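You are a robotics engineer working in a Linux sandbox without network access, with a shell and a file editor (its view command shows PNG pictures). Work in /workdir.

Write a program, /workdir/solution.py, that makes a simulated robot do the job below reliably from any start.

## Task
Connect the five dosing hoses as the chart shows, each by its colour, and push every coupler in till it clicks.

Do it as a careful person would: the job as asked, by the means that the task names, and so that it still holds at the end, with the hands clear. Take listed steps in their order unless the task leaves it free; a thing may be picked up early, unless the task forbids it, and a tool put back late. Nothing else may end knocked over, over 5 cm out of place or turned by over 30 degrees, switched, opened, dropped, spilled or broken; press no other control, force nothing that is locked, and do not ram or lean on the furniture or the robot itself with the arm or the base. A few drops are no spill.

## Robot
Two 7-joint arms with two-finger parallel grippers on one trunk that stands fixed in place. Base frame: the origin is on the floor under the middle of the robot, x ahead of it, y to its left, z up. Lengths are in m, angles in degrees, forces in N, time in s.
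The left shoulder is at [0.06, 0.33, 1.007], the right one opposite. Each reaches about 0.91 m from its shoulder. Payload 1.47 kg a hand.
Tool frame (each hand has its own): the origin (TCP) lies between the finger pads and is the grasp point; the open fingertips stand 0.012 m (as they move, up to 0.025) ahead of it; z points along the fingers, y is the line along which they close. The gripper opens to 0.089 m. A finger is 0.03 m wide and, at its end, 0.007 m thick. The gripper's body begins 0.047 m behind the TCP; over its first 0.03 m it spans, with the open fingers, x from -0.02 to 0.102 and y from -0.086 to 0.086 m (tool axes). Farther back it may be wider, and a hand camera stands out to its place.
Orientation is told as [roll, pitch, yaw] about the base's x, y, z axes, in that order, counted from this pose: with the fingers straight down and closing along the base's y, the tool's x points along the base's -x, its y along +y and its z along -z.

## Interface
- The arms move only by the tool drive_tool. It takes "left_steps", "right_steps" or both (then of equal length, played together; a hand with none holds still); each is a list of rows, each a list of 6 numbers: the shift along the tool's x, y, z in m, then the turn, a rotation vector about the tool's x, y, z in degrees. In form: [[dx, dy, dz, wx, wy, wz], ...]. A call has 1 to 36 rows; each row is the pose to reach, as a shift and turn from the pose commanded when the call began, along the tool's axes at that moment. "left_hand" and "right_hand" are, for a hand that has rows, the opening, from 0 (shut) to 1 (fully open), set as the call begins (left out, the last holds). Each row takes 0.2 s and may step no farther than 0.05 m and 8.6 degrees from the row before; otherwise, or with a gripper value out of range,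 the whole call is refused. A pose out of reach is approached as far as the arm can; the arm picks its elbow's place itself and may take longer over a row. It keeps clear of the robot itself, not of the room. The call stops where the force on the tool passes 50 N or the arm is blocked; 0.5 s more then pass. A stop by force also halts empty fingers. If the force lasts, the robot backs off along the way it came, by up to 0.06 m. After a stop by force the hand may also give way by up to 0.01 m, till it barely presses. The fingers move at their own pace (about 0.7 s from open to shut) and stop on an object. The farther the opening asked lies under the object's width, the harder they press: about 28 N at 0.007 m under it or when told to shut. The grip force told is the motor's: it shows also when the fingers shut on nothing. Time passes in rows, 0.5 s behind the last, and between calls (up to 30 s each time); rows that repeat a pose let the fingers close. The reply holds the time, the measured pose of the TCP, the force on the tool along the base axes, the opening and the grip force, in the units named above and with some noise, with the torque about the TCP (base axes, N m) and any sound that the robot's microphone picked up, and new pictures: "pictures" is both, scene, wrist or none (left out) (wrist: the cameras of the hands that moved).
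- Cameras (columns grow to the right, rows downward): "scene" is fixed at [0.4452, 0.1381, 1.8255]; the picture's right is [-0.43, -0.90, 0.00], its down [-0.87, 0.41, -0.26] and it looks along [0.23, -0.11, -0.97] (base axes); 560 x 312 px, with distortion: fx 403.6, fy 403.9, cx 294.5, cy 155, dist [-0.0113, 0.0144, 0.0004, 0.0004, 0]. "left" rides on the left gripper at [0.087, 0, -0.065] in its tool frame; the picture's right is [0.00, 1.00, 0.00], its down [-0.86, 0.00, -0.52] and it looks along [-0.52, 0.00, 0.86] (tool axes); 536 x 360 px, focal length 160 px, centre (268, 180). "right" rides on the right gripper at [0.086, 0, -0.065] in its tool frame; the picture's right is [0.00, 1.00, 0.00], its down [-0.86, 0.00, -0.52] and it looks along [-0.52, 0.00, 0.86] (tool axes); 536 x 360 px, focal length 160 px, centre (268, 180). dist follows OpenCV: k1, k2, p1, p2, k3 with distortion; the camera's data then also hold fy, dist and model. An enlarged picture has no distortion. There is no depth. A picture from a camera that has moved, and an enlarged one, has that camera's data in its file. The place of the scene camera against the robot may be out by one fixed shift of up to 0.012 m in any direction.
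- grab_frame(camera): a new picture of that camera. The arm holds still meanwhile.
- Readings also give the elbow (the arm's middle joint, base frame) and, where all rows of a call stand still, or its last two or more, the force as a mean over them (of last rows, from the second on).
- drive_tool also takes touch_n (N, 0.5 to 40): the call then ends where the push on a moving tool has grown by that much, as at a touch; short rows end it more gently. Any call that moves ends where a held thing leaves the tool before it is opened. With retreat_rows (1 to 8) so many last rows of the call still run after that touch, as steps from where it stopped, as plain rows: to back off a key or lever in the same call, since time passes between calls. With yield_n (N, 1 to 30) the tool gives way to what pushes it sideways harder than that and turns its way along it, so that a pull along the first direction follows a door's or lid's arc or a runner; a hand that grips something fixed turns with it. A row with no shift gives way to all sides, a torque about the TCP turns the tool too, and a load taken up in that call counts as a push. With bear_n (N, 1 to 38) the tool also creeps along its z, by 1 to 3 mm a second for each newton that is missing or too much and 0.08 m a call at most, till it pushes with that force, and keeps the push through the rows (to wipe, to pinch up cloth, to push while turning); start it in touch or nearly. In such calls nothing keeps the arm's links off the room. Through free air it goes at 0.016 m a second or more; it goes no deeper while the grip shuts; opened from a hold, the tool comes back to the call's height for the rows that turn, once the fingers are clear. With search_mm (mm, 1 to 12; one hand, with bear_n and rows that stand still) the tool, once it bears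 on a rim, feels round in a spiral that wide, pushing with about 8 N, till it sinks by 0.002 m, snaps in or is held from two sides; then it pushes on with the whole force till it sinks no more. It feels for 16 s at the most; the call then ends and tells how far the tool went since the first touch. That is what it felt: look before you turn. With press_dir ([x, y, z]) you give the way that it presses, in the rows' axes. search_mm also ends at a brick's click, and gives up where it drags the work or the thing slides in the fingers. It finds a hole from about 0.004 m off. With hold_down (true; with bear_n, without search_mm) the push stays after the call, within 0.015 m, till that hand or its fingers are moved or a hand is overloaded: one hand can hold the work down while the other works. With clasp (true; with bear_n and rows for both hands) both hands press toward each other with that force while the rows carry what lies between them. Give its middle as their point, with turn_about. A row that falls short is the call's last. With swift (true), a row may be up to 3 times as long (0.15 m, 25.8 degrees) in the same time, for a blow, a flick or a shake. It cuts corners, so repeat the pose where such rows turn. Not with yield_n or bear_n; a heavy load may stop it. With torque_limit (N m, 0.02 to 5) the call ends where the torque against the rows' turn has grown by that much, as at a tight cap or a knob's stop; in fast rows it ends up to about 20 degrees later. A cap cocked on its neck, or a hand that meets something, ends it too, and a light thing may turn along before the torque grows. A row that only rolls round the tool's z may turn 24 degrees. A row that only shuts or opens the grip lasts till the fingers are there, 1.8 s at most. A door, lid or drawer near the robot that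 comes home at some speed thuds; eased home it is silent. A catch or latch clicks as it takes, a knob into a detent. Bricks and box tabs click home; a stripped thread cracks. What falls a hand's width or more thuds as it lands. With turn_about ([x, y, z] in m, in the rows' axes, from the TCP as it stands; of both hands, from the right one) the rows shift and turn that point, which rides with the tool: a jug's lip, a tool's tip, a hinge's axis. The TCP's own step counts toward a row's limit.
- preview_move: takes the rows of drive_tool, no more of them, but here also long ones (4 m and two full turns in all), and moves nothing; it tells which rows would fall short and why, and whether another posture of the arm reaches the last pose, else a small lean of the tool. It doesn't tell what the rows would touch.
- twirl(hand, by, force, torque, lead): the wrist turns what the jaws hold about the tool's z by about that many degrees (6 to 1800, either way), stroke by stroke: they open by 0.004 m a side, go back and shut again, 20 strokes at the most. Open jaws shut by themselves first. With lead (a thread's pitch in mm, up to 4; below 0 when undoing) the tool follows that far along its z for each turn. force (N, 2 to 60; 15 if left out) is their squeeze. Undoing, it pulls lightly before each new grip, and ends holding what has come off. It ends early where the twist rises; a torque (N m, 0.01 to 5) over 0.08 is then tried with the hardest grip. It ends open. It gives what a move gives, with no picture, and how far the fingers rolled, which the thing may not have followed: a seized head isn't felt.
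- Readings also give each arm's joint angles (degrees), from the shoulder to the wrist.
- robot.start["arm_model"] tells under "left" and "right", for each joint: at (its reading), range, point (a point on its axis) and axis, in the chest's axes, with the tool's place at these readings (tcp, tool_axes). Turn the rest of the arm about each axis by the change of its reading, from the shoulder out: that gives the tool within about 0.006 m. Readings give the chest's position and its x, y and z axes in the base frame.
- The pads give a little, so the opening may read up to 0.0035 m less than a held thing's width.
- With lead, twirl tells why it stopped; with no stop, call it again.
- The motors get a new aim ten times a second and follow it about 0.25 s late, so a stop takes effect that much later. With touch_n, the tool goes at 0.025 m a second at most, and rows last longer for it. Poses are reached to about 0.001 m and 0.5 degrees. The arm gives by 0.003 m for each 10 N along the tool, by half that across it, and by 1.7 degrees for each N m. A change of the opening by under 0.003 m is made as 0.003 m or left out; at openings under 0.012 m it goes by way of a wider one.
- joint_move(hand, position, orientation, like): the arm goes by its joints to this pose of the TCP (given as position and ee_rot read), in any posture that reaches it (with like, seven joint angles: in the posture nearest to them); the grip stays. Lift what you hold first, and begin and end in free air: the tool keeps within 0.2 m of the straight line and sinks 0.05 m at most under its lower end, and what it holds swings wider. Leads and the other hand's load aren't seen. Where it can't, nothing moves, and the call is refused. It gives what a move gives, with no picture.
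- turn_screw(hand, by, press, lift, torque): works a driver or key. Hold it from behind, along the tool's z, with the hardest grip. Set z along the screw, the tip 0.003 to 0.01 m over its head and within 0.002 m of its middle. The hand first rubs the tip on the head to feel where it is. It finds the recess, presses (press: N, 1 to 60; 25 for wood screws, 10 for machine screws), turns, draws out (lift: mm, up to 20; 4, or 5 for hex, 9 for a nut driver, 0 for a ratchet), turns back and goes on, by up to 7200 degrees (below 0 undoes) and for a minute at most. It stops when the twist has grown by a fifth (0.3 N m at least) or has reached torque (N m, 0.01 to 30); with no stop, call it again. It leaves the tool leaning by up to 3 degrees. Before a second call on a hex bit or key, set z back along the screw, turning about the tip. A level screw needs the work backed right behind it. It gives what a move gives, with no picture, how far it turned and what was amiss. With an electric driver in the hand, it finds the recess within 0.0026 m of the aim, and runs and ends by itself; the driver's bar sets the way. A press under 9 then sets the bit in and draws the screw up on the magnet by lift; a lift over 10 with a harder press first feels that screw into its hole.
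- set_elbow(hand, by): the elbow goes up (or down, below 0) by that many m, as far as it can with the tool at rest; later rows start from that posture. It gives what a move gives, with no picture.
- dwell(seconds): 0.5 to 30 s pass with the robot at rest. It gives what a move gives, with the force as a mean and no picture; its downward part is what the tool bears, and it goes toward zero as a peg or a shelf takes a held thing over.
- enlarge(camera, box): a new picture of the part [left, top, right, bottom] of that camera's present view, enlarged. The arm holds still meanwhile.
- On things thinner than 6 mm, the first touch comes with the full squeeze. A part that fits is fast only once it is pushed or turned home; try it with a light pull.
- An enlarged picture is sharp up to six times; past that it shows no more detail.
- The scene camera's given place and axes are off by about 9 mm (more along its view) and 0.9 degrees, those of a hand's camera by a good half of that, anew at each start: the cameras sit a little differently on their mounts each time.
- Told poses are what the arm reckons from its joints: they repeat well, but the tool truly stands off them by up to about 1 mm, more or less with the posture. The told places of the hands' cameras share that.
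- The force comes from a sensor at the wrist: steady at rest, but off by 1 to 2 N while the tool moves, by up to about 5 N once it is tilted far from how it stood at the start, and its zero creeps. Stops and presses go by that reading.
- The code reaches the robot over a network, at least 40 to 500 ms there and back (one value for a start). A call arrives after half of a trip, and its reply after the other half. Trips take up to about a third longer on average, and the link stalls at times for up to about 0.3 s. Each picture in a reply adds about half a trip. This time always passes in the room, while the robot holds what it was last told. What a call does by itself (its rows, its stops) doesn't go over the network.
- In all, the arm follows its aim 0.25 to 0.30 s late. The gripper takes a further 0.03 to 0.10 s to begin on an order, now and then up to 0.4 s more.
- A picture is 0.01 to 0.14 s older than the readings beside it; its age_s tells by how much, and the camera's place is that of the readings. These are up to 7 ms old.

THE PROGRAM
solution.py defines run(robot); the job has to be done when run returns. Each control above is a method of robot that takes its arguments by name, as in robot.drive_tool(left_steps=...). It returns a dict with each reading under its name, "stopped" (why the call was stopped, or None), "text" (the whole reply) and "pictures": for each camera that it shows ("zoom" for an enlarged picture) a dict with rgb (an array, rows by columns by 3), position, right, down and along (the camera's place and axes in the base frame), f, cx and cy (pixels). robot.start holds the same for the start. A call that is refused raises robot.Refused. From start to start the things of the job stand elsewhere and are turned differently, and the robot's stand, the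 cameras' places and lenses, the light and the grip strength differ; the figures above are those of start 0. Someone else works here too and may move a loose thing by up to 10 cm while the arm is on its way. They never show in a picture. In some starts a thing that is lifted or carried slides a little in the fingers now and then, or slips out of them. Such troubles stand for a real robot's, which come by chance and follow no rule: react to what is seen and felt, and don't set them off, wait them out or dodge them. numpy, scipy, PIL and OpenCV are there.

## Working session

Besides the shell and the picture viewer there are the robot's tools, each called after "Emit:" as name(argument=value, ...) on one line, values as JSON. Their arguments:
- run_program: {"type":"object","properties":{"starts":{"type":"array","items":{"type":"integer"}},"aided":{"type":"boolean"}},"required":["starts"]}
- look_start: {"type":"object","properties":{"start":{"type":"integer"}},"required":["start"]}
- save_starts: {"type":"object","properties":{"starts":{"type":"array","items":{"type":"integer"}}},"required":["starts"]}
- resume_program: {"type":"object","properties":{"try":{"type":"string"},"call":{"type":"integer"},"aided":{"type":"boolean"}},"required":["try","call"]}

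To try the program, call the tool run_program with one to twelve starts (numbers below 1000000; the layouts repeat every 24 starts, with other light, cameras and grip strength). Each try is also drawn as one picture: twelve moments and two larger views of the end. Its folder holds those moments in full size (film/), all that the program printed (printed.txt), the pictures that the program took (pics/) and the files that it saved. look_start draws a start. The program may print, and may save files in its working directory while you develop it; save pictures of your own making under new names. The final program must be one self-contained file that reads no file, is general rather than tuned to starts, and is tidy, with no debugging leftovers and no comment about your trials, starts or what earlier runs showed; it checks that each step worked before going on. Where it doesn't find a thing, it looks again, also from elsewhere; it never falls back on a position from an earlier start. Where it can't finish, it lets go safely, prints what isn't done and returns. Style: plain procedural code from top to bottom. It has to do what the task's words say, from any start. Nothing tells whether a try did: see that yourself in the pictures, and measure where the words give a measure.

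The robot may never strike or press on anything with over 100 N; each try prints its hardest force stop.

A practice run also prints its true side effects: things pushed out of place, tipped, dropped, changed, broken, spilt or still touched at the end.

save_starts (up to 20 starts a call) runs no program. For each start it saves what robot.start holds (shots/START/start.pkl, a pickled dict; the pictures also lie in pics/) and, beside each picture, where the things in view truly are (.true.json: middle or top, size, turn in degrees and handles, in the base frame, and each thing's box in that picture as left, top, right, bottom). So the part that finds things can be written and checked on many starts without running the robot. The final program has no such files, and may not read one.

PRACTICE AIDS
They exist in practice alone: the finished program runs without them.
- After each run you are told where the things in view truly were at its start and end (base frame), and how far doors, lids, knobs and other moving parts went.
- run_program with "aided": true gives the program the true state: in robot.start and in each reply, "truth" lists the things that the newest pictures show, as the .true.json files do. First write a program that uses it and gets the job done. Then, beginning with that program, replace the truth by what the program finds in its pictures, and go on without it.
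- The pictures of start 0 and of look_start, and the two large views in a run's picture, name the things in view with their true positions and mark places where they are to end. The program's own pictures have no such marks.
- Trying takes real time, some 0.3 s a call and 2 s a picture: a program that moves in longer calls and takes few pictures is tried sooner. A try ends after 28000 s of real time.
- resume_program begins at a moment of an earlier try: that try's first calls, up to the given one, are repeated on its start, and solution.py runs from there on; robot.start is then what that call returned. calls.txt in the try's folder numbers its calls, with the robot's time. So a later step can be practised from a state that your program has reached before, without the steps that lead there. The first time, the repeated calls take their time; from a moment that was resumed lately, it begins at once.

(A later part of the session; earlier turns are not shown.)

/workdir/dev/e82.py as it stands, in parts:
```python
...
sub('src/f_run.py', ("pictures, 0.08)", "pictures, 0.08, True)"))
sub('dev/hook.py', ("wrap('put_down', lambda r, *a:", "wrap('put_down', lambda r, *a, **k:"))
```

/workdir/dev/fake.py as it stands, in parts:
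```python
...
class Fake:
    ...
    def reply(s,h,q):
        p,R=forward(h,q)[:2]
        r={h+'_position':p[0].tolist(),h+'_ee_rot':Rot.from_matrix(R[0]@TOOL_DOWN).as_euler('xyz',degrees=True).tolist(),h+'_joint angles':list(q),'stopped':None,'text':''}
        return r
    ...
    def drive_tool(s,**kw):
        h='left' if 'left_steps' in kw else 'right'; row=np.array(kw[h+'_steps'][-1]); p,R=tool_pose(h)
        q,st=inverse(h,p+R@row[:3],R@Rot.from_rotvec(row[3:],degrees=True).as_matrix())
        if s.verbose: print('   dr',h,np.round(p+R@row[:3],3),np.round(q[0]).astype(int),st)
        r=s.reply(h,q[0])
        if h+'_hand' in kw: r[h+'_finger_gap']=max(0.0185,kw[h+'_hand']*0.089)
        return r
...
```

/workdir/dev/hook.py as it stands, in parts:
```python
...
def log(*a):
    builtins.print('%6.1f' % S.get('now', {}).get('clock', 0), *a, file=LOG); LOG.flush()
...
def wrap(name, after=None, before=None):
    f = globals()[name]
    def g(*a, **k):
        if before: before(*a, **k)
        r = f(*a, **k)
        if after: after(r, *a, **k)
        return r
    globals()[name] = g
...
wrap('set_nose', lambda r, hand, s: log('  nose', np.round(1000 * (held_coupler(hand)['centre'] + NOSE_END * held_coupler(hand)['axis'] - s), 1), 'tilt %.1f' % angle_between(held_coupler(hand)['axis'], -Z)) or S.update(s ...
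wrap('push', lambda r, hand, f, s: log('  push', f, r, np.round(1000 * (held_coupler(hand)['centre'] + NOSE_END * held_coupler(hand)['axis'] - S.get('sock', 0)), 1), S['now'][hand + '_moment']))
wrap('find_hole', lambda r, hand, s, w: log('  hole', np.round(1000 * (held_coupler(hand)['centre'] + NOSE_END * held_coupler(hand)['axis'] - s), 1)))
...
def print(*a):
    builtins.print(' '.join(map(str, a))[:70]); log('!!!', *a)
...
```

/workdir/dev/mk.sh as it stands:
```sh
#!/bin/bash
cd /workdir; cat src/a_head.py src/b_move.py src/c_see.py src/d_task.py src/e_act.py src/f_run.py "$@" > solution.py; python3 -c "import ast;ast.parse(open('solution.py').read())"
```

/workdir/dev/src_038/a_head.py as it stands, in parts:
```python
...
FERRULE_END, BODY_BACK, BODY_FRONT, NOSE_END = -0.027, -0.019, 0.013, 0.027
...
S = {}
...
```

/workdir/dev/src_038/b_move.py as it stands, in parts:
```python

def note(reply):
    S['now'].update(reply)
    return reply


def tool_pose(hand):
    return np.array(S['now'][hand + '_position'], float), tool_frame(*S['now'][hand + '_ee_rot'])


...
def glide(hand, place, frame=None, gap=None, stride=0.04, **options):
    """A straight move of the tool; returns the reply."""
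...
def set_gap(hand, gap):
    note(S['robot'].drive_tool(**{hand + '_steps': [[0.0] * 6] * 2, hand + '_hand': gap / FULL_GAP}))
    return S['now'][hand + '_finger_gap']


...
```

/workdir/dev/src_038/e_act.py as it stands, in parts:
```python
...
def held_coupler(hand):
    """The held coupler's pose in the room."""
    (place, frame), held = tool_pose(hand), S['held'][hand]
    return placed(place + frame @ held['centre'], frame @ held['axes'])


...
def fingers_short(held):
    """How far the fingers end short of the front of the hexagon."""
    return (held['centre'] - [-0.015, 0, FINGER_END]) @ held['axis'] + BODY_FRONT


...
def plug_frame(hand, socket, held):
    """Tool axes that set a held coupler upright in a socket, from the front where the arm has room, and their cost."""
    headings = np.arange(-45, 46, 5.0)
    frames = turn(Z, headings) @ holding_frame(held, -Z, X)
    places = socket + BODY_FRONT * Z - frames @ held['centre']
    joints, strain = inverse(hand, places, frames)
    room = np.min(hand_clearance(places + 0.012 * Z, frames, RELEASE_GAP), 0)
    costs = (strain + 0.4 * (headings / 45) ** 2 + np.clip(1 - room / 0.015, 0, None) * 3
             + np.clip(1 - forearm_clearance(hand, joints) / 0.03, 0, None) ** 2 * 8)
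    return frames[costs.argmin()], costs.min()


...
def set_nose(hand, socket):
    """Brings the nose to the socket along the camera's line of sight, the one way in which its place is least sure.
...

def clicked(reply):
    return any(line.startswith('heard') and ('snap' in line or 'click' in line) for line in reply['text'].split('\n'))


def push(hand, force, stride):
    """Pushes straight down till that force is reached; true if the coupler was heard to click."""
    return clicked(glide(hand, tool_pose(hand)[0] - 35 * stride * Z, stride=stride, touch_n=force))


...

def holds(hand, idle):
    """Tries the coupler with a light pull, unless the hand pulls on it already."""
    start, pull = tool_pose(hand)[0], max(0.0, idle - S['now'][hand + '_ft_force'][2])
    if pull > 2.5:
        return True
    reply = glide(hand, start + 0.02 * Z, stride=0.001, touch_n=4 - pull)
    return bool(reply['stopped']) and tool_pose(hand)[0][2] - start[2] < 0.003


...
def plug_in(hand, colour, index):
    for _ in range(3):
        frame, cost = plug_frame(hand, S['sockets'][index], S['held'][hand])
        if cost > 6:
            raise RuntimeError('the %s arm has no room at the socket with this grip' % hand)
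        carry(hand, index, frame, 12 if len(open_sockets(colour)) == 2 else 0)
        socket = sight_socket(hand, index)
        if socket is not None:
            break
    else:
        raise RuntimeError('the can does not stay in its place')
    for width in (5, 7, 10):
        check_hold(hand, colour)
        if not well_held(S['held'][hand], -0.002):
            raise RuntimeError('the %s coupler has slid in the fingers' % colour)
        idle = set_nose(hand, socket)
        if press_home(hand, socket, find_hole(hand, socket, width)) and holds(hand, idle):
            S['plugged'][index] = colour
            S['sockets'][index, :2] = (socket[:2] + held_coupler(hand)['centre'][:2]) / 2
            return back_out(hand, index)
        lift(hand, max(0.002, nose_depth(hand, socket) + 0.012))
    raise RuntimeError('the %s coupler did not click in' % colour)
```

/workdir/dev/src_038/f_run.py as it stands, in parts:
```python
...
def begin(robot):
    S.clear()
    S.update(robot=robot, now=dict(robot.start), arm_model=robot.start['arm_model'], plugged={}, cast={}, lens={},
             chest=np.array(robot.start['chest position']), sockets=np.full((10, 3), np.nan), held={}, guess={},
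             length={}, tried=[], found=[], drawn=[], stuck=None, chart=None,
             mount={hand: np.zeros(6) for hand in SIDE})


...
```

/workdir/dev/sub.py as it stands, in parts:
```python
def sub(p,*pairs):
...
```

```bash
cd /workdir && cat > /tmp/ed.py <<'E'
import sys; sys.path.insert(0,'dev')
from sub import sub
sub('src/b_move.py',
("""def note(reply):
    S['now'].update(reply)
    return reply
""","""def note(reply):
    \"\"\"Keeps the latest readings, and whether a coupler has been heard to click in and not to pop out again.\"\"\"
    S['now'].update(reply)
    heard = ' '.join(line for line in reply['text'].split('\\n') if line.startswith('heard'))
    S['clicked'] = (S['clicked'] or 'snap' in heard or 'click' in heard) and 'pop' not in heard
    return reply
"""))
sub('src/f_run.py',
("length={}, tried=[], found=[], drawn=[], stuck=None, chart=None,", "length={}, tried=[], found=[], drawn=[], stuck=None, chart=None, clicked=False,"))
sub('src/e_act.py',
("""    costs = (strain + 0.4 * (headings / 45) ** 2 + np.clip(1 - room / 0.015, 0, None) * 3
""","""    stretch = np.clip((80 - joints[:, 3]) / 25, 0, None) ** 2   # an arm with a straight elbow cannot push down
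    costs = (strain + stretch + 0.4 * (headings / 45) ** 2 + np.clip(1 - room / 0.015, 0, None) * 3
"""),
(("def clicked(reply):","def holds(hand, idle):"),'''def push(hand, force):
    """Pushes straight down till that force is reached."""
    glide(hand, tool_pose(hand)[0] - 0.052 * Z, stride=0.0015, touch_n=force)


def nose_depth(hand, socket):
    return socket[2] + NOSE_END - held_coupler(hand)['centre'][2]


def find_hole(hand, socket, width):
    """Lets the nose down into the socket, feeling round for it if the nose stands on the rim."""
    rim = max(nose_depth(hand, socket), 0)
    push(hand, 7)
    if nose_depth(hand, socket) < rim + 0.0018:
        note(S['robot'].drive_tool(**{hand + '_steps': [[0.0] * 6] * 3}, bear_n=10, search_mm=width,
                                   press_dir=(tool_pose(hand)[1].T @ -Z).tolist()))


def grip_higher(hand, socket):
    """Opens the fingers, so that a coupler that binds rights itself, and makes good what they have slid and tipped."""
    set_gap(hand, 0.022)
    held, frame = S['held'][hand], plug_frame(hand, socket, S['held'][hand])[0]
    centre = held_coupler(hand)['centre'] + max(0.003, nose_depth(hand, socket) - 0.011) * Z
    glide(hand, centre - frame @ held['centre'], frame)
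    if set_gap(hand, 0) < 0.013:
        raise RuntimeError('the coupler has fallen out of the socket')


def press_home(hand, socket):
    """Pushes a coupler whose nose is in the socket till it has clicked and is seated; true if it clicked."""
    if not S['clicked'] and nose_depth(hand, socket) < 0.003:
        return False
    push(hand, 25)
    for _ in range(2):
        off_centre = np.linalg.norm((held_coupler(hand)['centre'] - socket)[:2])
        if not S['clicked'] and nose_depth(hand, socket) > 0.007 and off_centre < 0.006:
            grip_higher(hand, socket)
            push(hand, 32)
    if S['clicked'] and nose_depth(hand, socket) > 0.012 + fingers_short(S['held'][hand]):
        grip_higher(hand, socket)   # the fingers have slid down onto the rim and took the push
        push(hand, 25)
    return S['clicked']


'''),
("""        idle = set_nose(hand, socket)
        if press_home(hand, socket, find_hole(hand, socket, width)) and holds(hand, idle):
""","""        S['clicked'] = False
        idle = set_nose(hand, socket)
        find_hole(hand, socket, width)
        if press_home(hand, socket) and holds(hand, idle):
"""))
sub('dev/hook.py',
("wrap('push', lambda r, hand, f, s: log('  push', f, r,","wrap('push', lambda r, hand, f: log('  push', f, S['clicked'],"))
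E
python3 /tmp/ed.py && awk 'length>120' src/*.py; dev/mk.sh dev/hook.py
# how the rim rule relates to earlier plugs that were finished by a 32 N push
cat > dev/t81.py <<'E'
import glob,re,numpy as np
for f in sorted(glob.glob('runs/0[23][0-9]_start*/log.txt')):
    L=open(f).read().split('\n')
    for i,l in enumerate(L):
        if 'push 32 True' in l:
            sh=[re.search(r'short ([-\d.]+)',x).group(1) for x in L[max(0,i-25):i] if 'short' in x][-1:]
            nx=[x for x in L[i+1:i+8] if 'push 25' in x][:1]
            print(f.split('/')[1],sh,re.search(r'\[.*?\]',l).group(0),[re.search(r'\[.*?\]',x).group(0) for x in nx])
E
python3 dev/t81.py | head -70
```

```text
020_start18 ['0.0066'] [  8.2   0.2 -21.1] ['[ 10.2   0.4 -11.8]']
021_start10 ['0.0055'] [  3.6   0.5 -14.6] ['[  4.3   0.7 -10.7]']
021_start17 ['0.0071'] [  9.6  -5.2 -14.7] ['[ 11.2  -6.  -12.1]']
022_start10 ['0.0049'] [  7.6   2.8 -17.7] ['[  8.1   2.8 -11.2]']
022_start18 ['0.0075'] [  9.    0.3 -21.6] []
022_start18 ['0.0086'] [  9.1  -0.1 -21.3] []
022_start18 ['0.0066'] [  9.5  -1.5 -21. ] []
022_start18 ['0.0045'] [  8.2  -0.5 -18.7] ['[ 10.5  -0.4 -12.1]']
022_start18 ['0.0071'] [ 10.3   3.1 -21.2] []
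022_start27 ['0.0072'] [  9.4  -1.5 -20.8] []
022_start27 ['0.0044'] [  7.8  -1.  -18.8] ['[  9.6  -1.  -11.7]']
022_start39 ['0.0065'] [  2.4   0.3 -13.7] ['[  3.5   0.7 -11.6]']
022_start4 ['0.0067'] [  6.8  -3.1 -16.3] ['[  8.3  -3.5 -10.7]']
022_start4 ['0.0028'] [  5.6   0.3 -12.8] ['[ 6.   0.3 -9.9]']
022_start4 ['0.0039'] [  6.2   3.1 -14.1] ['[  6.6   3.3 -11.3]']
022_start4 ['0.0053'] [  8.2   0.2 -17.7] ['[  9.5   0.4 -11.3]']
022_start44 ['0.0059'] [  8.7  -3.  -16.1] []
022_start47 ['0.0058'] [  9.4  -3.7 -20.8] []
022_start6 ['0.0074'] [  4.3   0.8 -13.6] ['[  5.6   1.1 -11.7]']
022_start6 ['0.0095'] [  3.8   0.7 -13.7] ['[  5.3   1.3 -10.5]']
022_start7 ['0.0081'] [  9.6   0.9 -22.1] []
022_start7 ['0.0042'] [  9.   -0.4 -18.6] []
023_start49 ['0.0063'] [  8.4  -1.  -21. ] ['[ 10.6  -1.2 -11.9]']
023_start50 ['0.0044'] [ 4.4  1.2 -9.6] ['[ 5.5  1.8 -7.3]']
023_start53 ['0.0036'] [  4.7  -1.  -12.7] ['[ 5.3 -1.4 -9.6]']
023_start59 ['0.0026'] [  4.9  -1.9 -12.2] ['[  6.   -2.5 -10. ]']
023_start60 ['0.0069'] [  7.7   0.  -14.3] ['[  9.   -0.  -11.1]']
023_start60 ['0.0050'] [  2.5   0.5 -13.8] ['[  3.5   1.  -11.5]']
023_start61 ['0.0065'] [  8.3  -0.9 -20.3] ['[ 10.4  -0.7 -11.7]']
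023_start61 ['0.0055'] [  5.5   1.8 -20.6] ['[  7.1   2.1 -11.8]']
023_start61 ['0.0058'] [  8.8  -1.2 -19.9] ['[ 11.3  -1.3 -11.7]']
023_start61 ['0.0057'] [  9.1   2.2 -20.4] ['[ 10.    2.5 -12.1]']
023_start64 ['0.0065'] [  7.3  -0.5 -12.3] ['[  8.8  -1.  -10.4]']
023_start65 ['0.0053'] [  2.1   0.  -14.2] ['[  3.4  -0.7 -11.7]']
023_start69 ['0.0053'] [  7.6  -0.4 -19.9] ['[  9.5  -0.5 -11.5]']
023_start69 ['0.0045'] [  8.5   2.  -19.8] ['[ 10.    2.3 -12. ]']
023_start70 ['0.0073'] [  8.8  -0.6 -21.5] ['[ 11.1  -1.1 -11.8]']
023_start70 ['0.0050'] [  7.5   2.1 -19.8] ['[  8.9   2.2 -12. ]']
024_start75 ['0.0017'] [  6.8   2.6 -16.4] ['[  8.3   3.  -12. ]']
024_start75 ['0.0057'] [  3.4  -0.6 -20.8] ['[  6.1  -0.3 -12.8]']
024_start75 ['0.0028'] [  7.5   3.  -17.4] ['[  9.1   3.3 -12. ]']
024_start76 ['0.0072'] [  9.1  -3.4 -21. ] ['[ 12.   -4.2 -12.7]']
024_start76 ['0.0062'] [ 10.    3.9 -20. ] ['[ 12.7   4.8 -11.8]']
024_start76 ['0.0057'] [  8.8   2.5 -20. ] ['[  9.9   2.9 -11.8]']
024_start76 ['0.0040'] [  6.8  -1.3 -18.7] ['[  8.4  -1.4 -11.8]']
024_start78 ['0.0073'] [  9.2  -1.9 -21.4] ['[ 12.4  -2.3 -11.4]']
024_start78 ['0.0075'] [  8.7  -0.1 -22.3] ['[ 10.6  -0.1 -11.9]']
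024_start78 ['0.0060'] [  6.9   1.4 -19.8] ['[  8.7   2.  -12.3]']
024_start78 ['0.0079'] [  9.   -1.8 -22.1] ['[ 11.5  -2.4 -12. ]']
024_start78 ['0.0034'] [  8.6  -0.8 -18. ] ['[ 10.4  -1.  -11.9]']
024_start79 ['0.0060'] [  6.3  -2.4 -20.3] ['[  8.2  -3.3 -12. ]']
024_start79 ['0.0062'] [  9.4  -1.9 -20.6] ['[ 11.9  -1.8 -11.3]']
024_start81 ['0.0077'] [  6.2   2.3 -13.1] ['[  7.9   2.8 -10.7]']
024_start82 ['0.0045'] [  5.1   0.5 -18.8] ['[  6.4   0.3 -11.8]']
024_start86 ['0.0067'] [  9.   -0.8 -21.5] ['[ 11.9  -1.2 -12.4]']
024_start87 ['0.0065'] [  6.5  -0.7 -13. ] ['[  8.1  -1.1 -10.8]']
024_start87 ['0.0059'] [  4.1   0.5 -13.2] ['[  4.8   0.6 -10.2]']
024_start90 ['0.0074'] [ 10.4   0.4 -22.2] ['[ 11.8   0.7 -11.9]']
024_start90 ['0.0086'] [  8.8  -0.  -21. ] ['[ 11.6   0.  -12.1]']
024_start90 ['0.0058'] [  8.4  -1.8 -20. ] ['[ 10.6  -2.2 -11.8]']
024_start90 ['0.0058'] [  8.9   2.8 -20.4] ['[ 10.7   3.2 -11.5]']
024_start92 ['0.0038'] [ 12.7  -1.9 -18.1] ['[ 13.9  -2.2 -11.1]']
024_start92 ['0.0046'] [  6.   -2.  -15.4] ['[  6.5  -1.9 -11.6]']
024_start92 ['0.0044'] [  7.1   0.2 -16.1] ['[  7.5   0.5 -11.2]']
032_start17 ['0.0059'] [  7.2  -4.7 -14. ] ['[  8.7  -5.7 -11.4]']
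032_start22 ['0.0080'] [  6.9  -0.7 -14.7] ['[  8.7  -1.  -11.5]']
032_start3 ['0.0050'] [  3.4   0.9 -13.6] ['[  4.6   1.4 -11.5]']
032_start4 ['0.0061'] [  7.1  -3.3 -14.2] ['[  8.4  -3.8 -11. ]']
032_start4 ['0.0071'] [  6.5   1.3 -14. ] ['[  7.5   1.3 -11.2]']
036_start0 ['0.0051'] [  5.8  -2.8 -14.1] ['[  7.   -3.6 -10.8]']
```

```bash
cd /workdir && grep -B16 -A8 "push 32 True" runs/024_start78/log.txt | cut -c1-170 | head -56
```

```text
  81.8 #51 enlarge [198, 142, 412, 286]
  81.8   socket 9 [ 0.7307 -0.4151  0.8105] [ 0.1  0.4 -0.2]
  81.8 #52 enlarge [197, 178, 331, 268]
  81.8   held [-0.009   0.0004  0.0261] lean 9.6 moved [ 0.7 -0.5  1. ] short 0.0073 edges 29 match 0.70 err [ 1.5  0.6 -0.4] tilt 12/12
  81.8 #53 drive r  [0.7022, -0.4125, 0.8601] [-18  51  11 120  -5 -71  -6]  F [0.4, -1.1, -1.0] gap 0.0171  
  84.5 #54 drive r {'touch_n': 2.5} [0.7078, -0.4127, 0.8479] [-18  54  11 118  -5 -71  -6]  F [0.3, -1.0, -0.4] gap 0.0168 stopped in row 10 (right hand): the force on t
  87.5   nose [ 1.2  0.  -2.9] tilt 0.1
  87.5 #55 drive r {'touch_n': 7} [0.7075, -0.4126, 0.8429] [-18  55  10 117  -5 -71  -6]  F [1.1, -1.1, -3.6] gap 0.0168 stopped in row 7 (right hand): the force on the 
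  89.6   push 7 False [ 0.9  0.  -7.9] [0.0, 0.01, 0.15]
  89.6   hole [ 0.9  0.  -7.9]
  89.6 #56 drive r {'touch_n': 25} [0.7082, -0.4134, 0.8383] [-17  58  10 115  -6 -74  -6]  F [-0.3, -0.9, 0.7] gap 0.0165 stopped in row 18 (right hand): the force on th
  93.7   push 25 False [  3.3  -0.9 -11.4] [-0.07, -0.14, 0.14]
  93.7 #57 drive r {'right_hand': 0.25} [0.7088, -0.4144, 0.8374] [-17  58  10 115  -6 -74  -6]  F [0.2, -1.1, -0.4] gap 0.022  
  95.0 #58 drive r  [0.7089, -0.4143, 0.8405] [-17  57  10 115  -6 -74  -6]  F [0.5, -1.2, -0.4] gap 0.022  
  96.1 #59 drive r {'right_hand': 0.0} [0.7089, -0.414, 0.8405] [-17  57  10 115  -6 -74  -6]  F [0.5, -1.1, -0.4] gap 0.0165  
  97.4 #60 drive r {'touch_n': 32} [0.7119, -0.4139, 0.8267] [-17  63  10 110  -6 -78  -6]  F [-3.9, 0.5, 2.4] gap 0.0159 stopped in row 28 (right hand): the force on the
 103.6   push 32 True [  9.2  -1.9 -21.4] [-0.06, -0.05, 0.19]
 103.6 #61 drive r {'right_hand': 0.25} [0.7119, -0.414, 0.8268] [-17  63  10 110  -6 -78  -6]  F [0.7, -1.3, -0.3] gap 0.022  
 105.3 #62 drive r  [0.7129, -0.4146, 0.8365] [-17  61  10 111  -6 -78  -6]  F [0.3, -1.3, -0.5] gap 0.022  
 106.3 #63 drive r {'right_hand': 0.0} [0.713, -0.4142, 0.8367] [-17  61  10 111  -6 -78  -6]  F [0.7, 0.0, -0.1] gap 0.0159  
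 107.7 #64 drive r {'touch_n': 25} [0.7135, -0.4139, 0.8354] [-16  64   9 109  -7 -80  -6]  F [0.8, -0.7, 1.1] gap 0.0159 stopped in row 15 (right hand): the force on the
 111.2   push 25 False [ 12.4  -2.3 -11.4] [-0.06, -0.16, 0.17]
 111.2 #65 drive r {'touch_n': 4.0} [0.7135, -0.4139, 0.8355] [-16  64   9 109  -6 -80  -6]  F [0.1, -0.8, -0.8] gap 0.0159 stopped in row 5 (right hand): the force on th
 112.9   holds -1.0 True
 112.9 #66 drive r {'right_hand': 0.34} [0.7136, -0.4139, 0.8356] [-16  64   9 109  -6 -80  -6]  F [0.3, -1.3, -0.6] gap 0.0296  
--
 142.7 #86 enlarge [105, 128, 319, 272]
 142.7   socket 8 [ 0.7304 -0.3278  0.7858] [-0.3  0.6  0.1]
 142.7 #87 enlarge [195, 178, 329, 268]
 142.7   held [-0.0093 -0.0003  0.0249] lean 16.4 moved [-0.2  0.   0.4] short 0.0075 edges 28 match 0.63 err [ 0.5  0.9 -0.2] tilt 1/1
 142.7 #88 drive r  [0.7049, -0.3288, 0.8376] [  5  49  -6 122   0 -65   6]  F [0.4, -1.1, -0.6] gap 0.0183  
 145.4 #89 drive r {'touch_n': 2.5} [0.7103, -0.3278, 0.8261] [  5  52  -6 120   0 -64   5]  F [0.5, -0.6, -0.5] gap 0.0183 stopped in row 9 (right hand): the force on th
 148.2   nose [ 1.1  0.3 -2.7] tilt 0.2
 148.2 #90 drive r {'touch_n': 7} [0.71, -0.3272, 0.8238] [  5  52  -6 119   0 -65   5]  F [1.1, -0.5, -0.2] gap 0.0165 stopped in row 5 (right hand): the force on the to
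 149.8   push 7 False [ 0.8  0.9 -4.9] [0.04, -0.06, 0.12]
 149.8   hole [ 0.8  0.9 -4.9]
 149.8 #91 drive r {'touch_n': 25} [0.7106, -0.3278, 0.8185] [  5  55  -6 118   1 -68   5]  F [-0.5, -0.8, 1.2] gap 0.0159 stopped in row 16 (right hand): the force on th
 153.8   push 25 False [ 3.2  0.2 -9.3] [0.03, -0.24, 0.14]
 153.8 #92 drive r {'right_hand': 0.25} [0.7111, -0.3276, 0.8183] [  5  54  -6 118   1 -67   5]  F [0.6, -0.9, -0.3] gap 0.022  
 155.1 #93 drive r  [0.7107, -0.3276, 0.8215] [  5  54  -6 118   1 -67   5]  F [0.5, -0.9, -0.3] gap 0.022  
 156.2 #94 drive r {'right_hand': 0.0} [0.7106, -0.3277, 0.8217] [  5  54  -6 118   1 -67   5]  F [0.3, -1.5, 0.4] gap 0.0165  
 157.4 #95 drive r {'touch_n': 32} [0.7143, -0.3278, 0.8045] [  5  60  -6 114   2 -72   5]  F [-3.3, -1.5, 2.4] gap 0.0159 stopped in row 29 (right hand): the force on th
 163.9   push 32 True [  8.7  -0.1 -22.3] [-0.02, 0.0, 0.11]
 163.9 #96 drive r {'right_hand': 0.25} [0.7144, -0.3277, 0.8046] [  5  60  -6 114   2 -72   5]  F [0.5, -0.7, 0.0] gap 0.022  
 165.6 #97 drive r  [0.7146, -0.3279, 0.815] [  5  58  -6 115   2 -71   5]  F [0.5, -1.4, -0.5] gap 0.022  
 166.7 #98 drive r {'right_hand': 0.0} [0.7147, -0.328, 0.8151] [  5  58  -6 115   2 -71   5]  F [0.7, -1.6, 0.1] gap 0.0159  
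 167.9 #99 drive r {'touch_n': 25} [0.7148, -0.3278, 0.814] [  5  60  -5 113   2 -73   4]  F [-0.7, -1.5, 2.4] gap 0.0159 stopped in row 13 (right hand): the force on the
 171.2   push 25 False [ 10.6  -0.1 -11.9] [0.02, -0.07, 0.21]
 171.2 #100 drive r {'touch_n': 4.0} [0.7149, -0.3278, 0.8141] [  5  60  -5 114   2 -73   4]  F [0.1, -1.2, -0.2] gap 0.0159 stopped in row 5 (right hand): the force on t
 172.8   holds -0.6 True
 172.8 #101 drive r {'right_hand': 0.34} [0.7159, -0.3276, 0.8142] [  5  60  -5 113   2 -73   4]  F [0.5, -1.1, -0.1] gap 0.0299  
--
 259.2 #159 enlarge [129, 115, 343, 259]
 259.2   socket 2 [0.7262 0.1252 0.8104] [-0.2 -0.4 -0.3]
 259.2 #160 enlarge [202, 178, 336, 268]
 259.2   held [-0.0084  0.0008  0.0227] lean 15.7 moved [-1.8  0.7  0.7] short 0.0060 edges 25 match 0.64 err [ 0.9 -0.9  0.6] tilt 1/2
```

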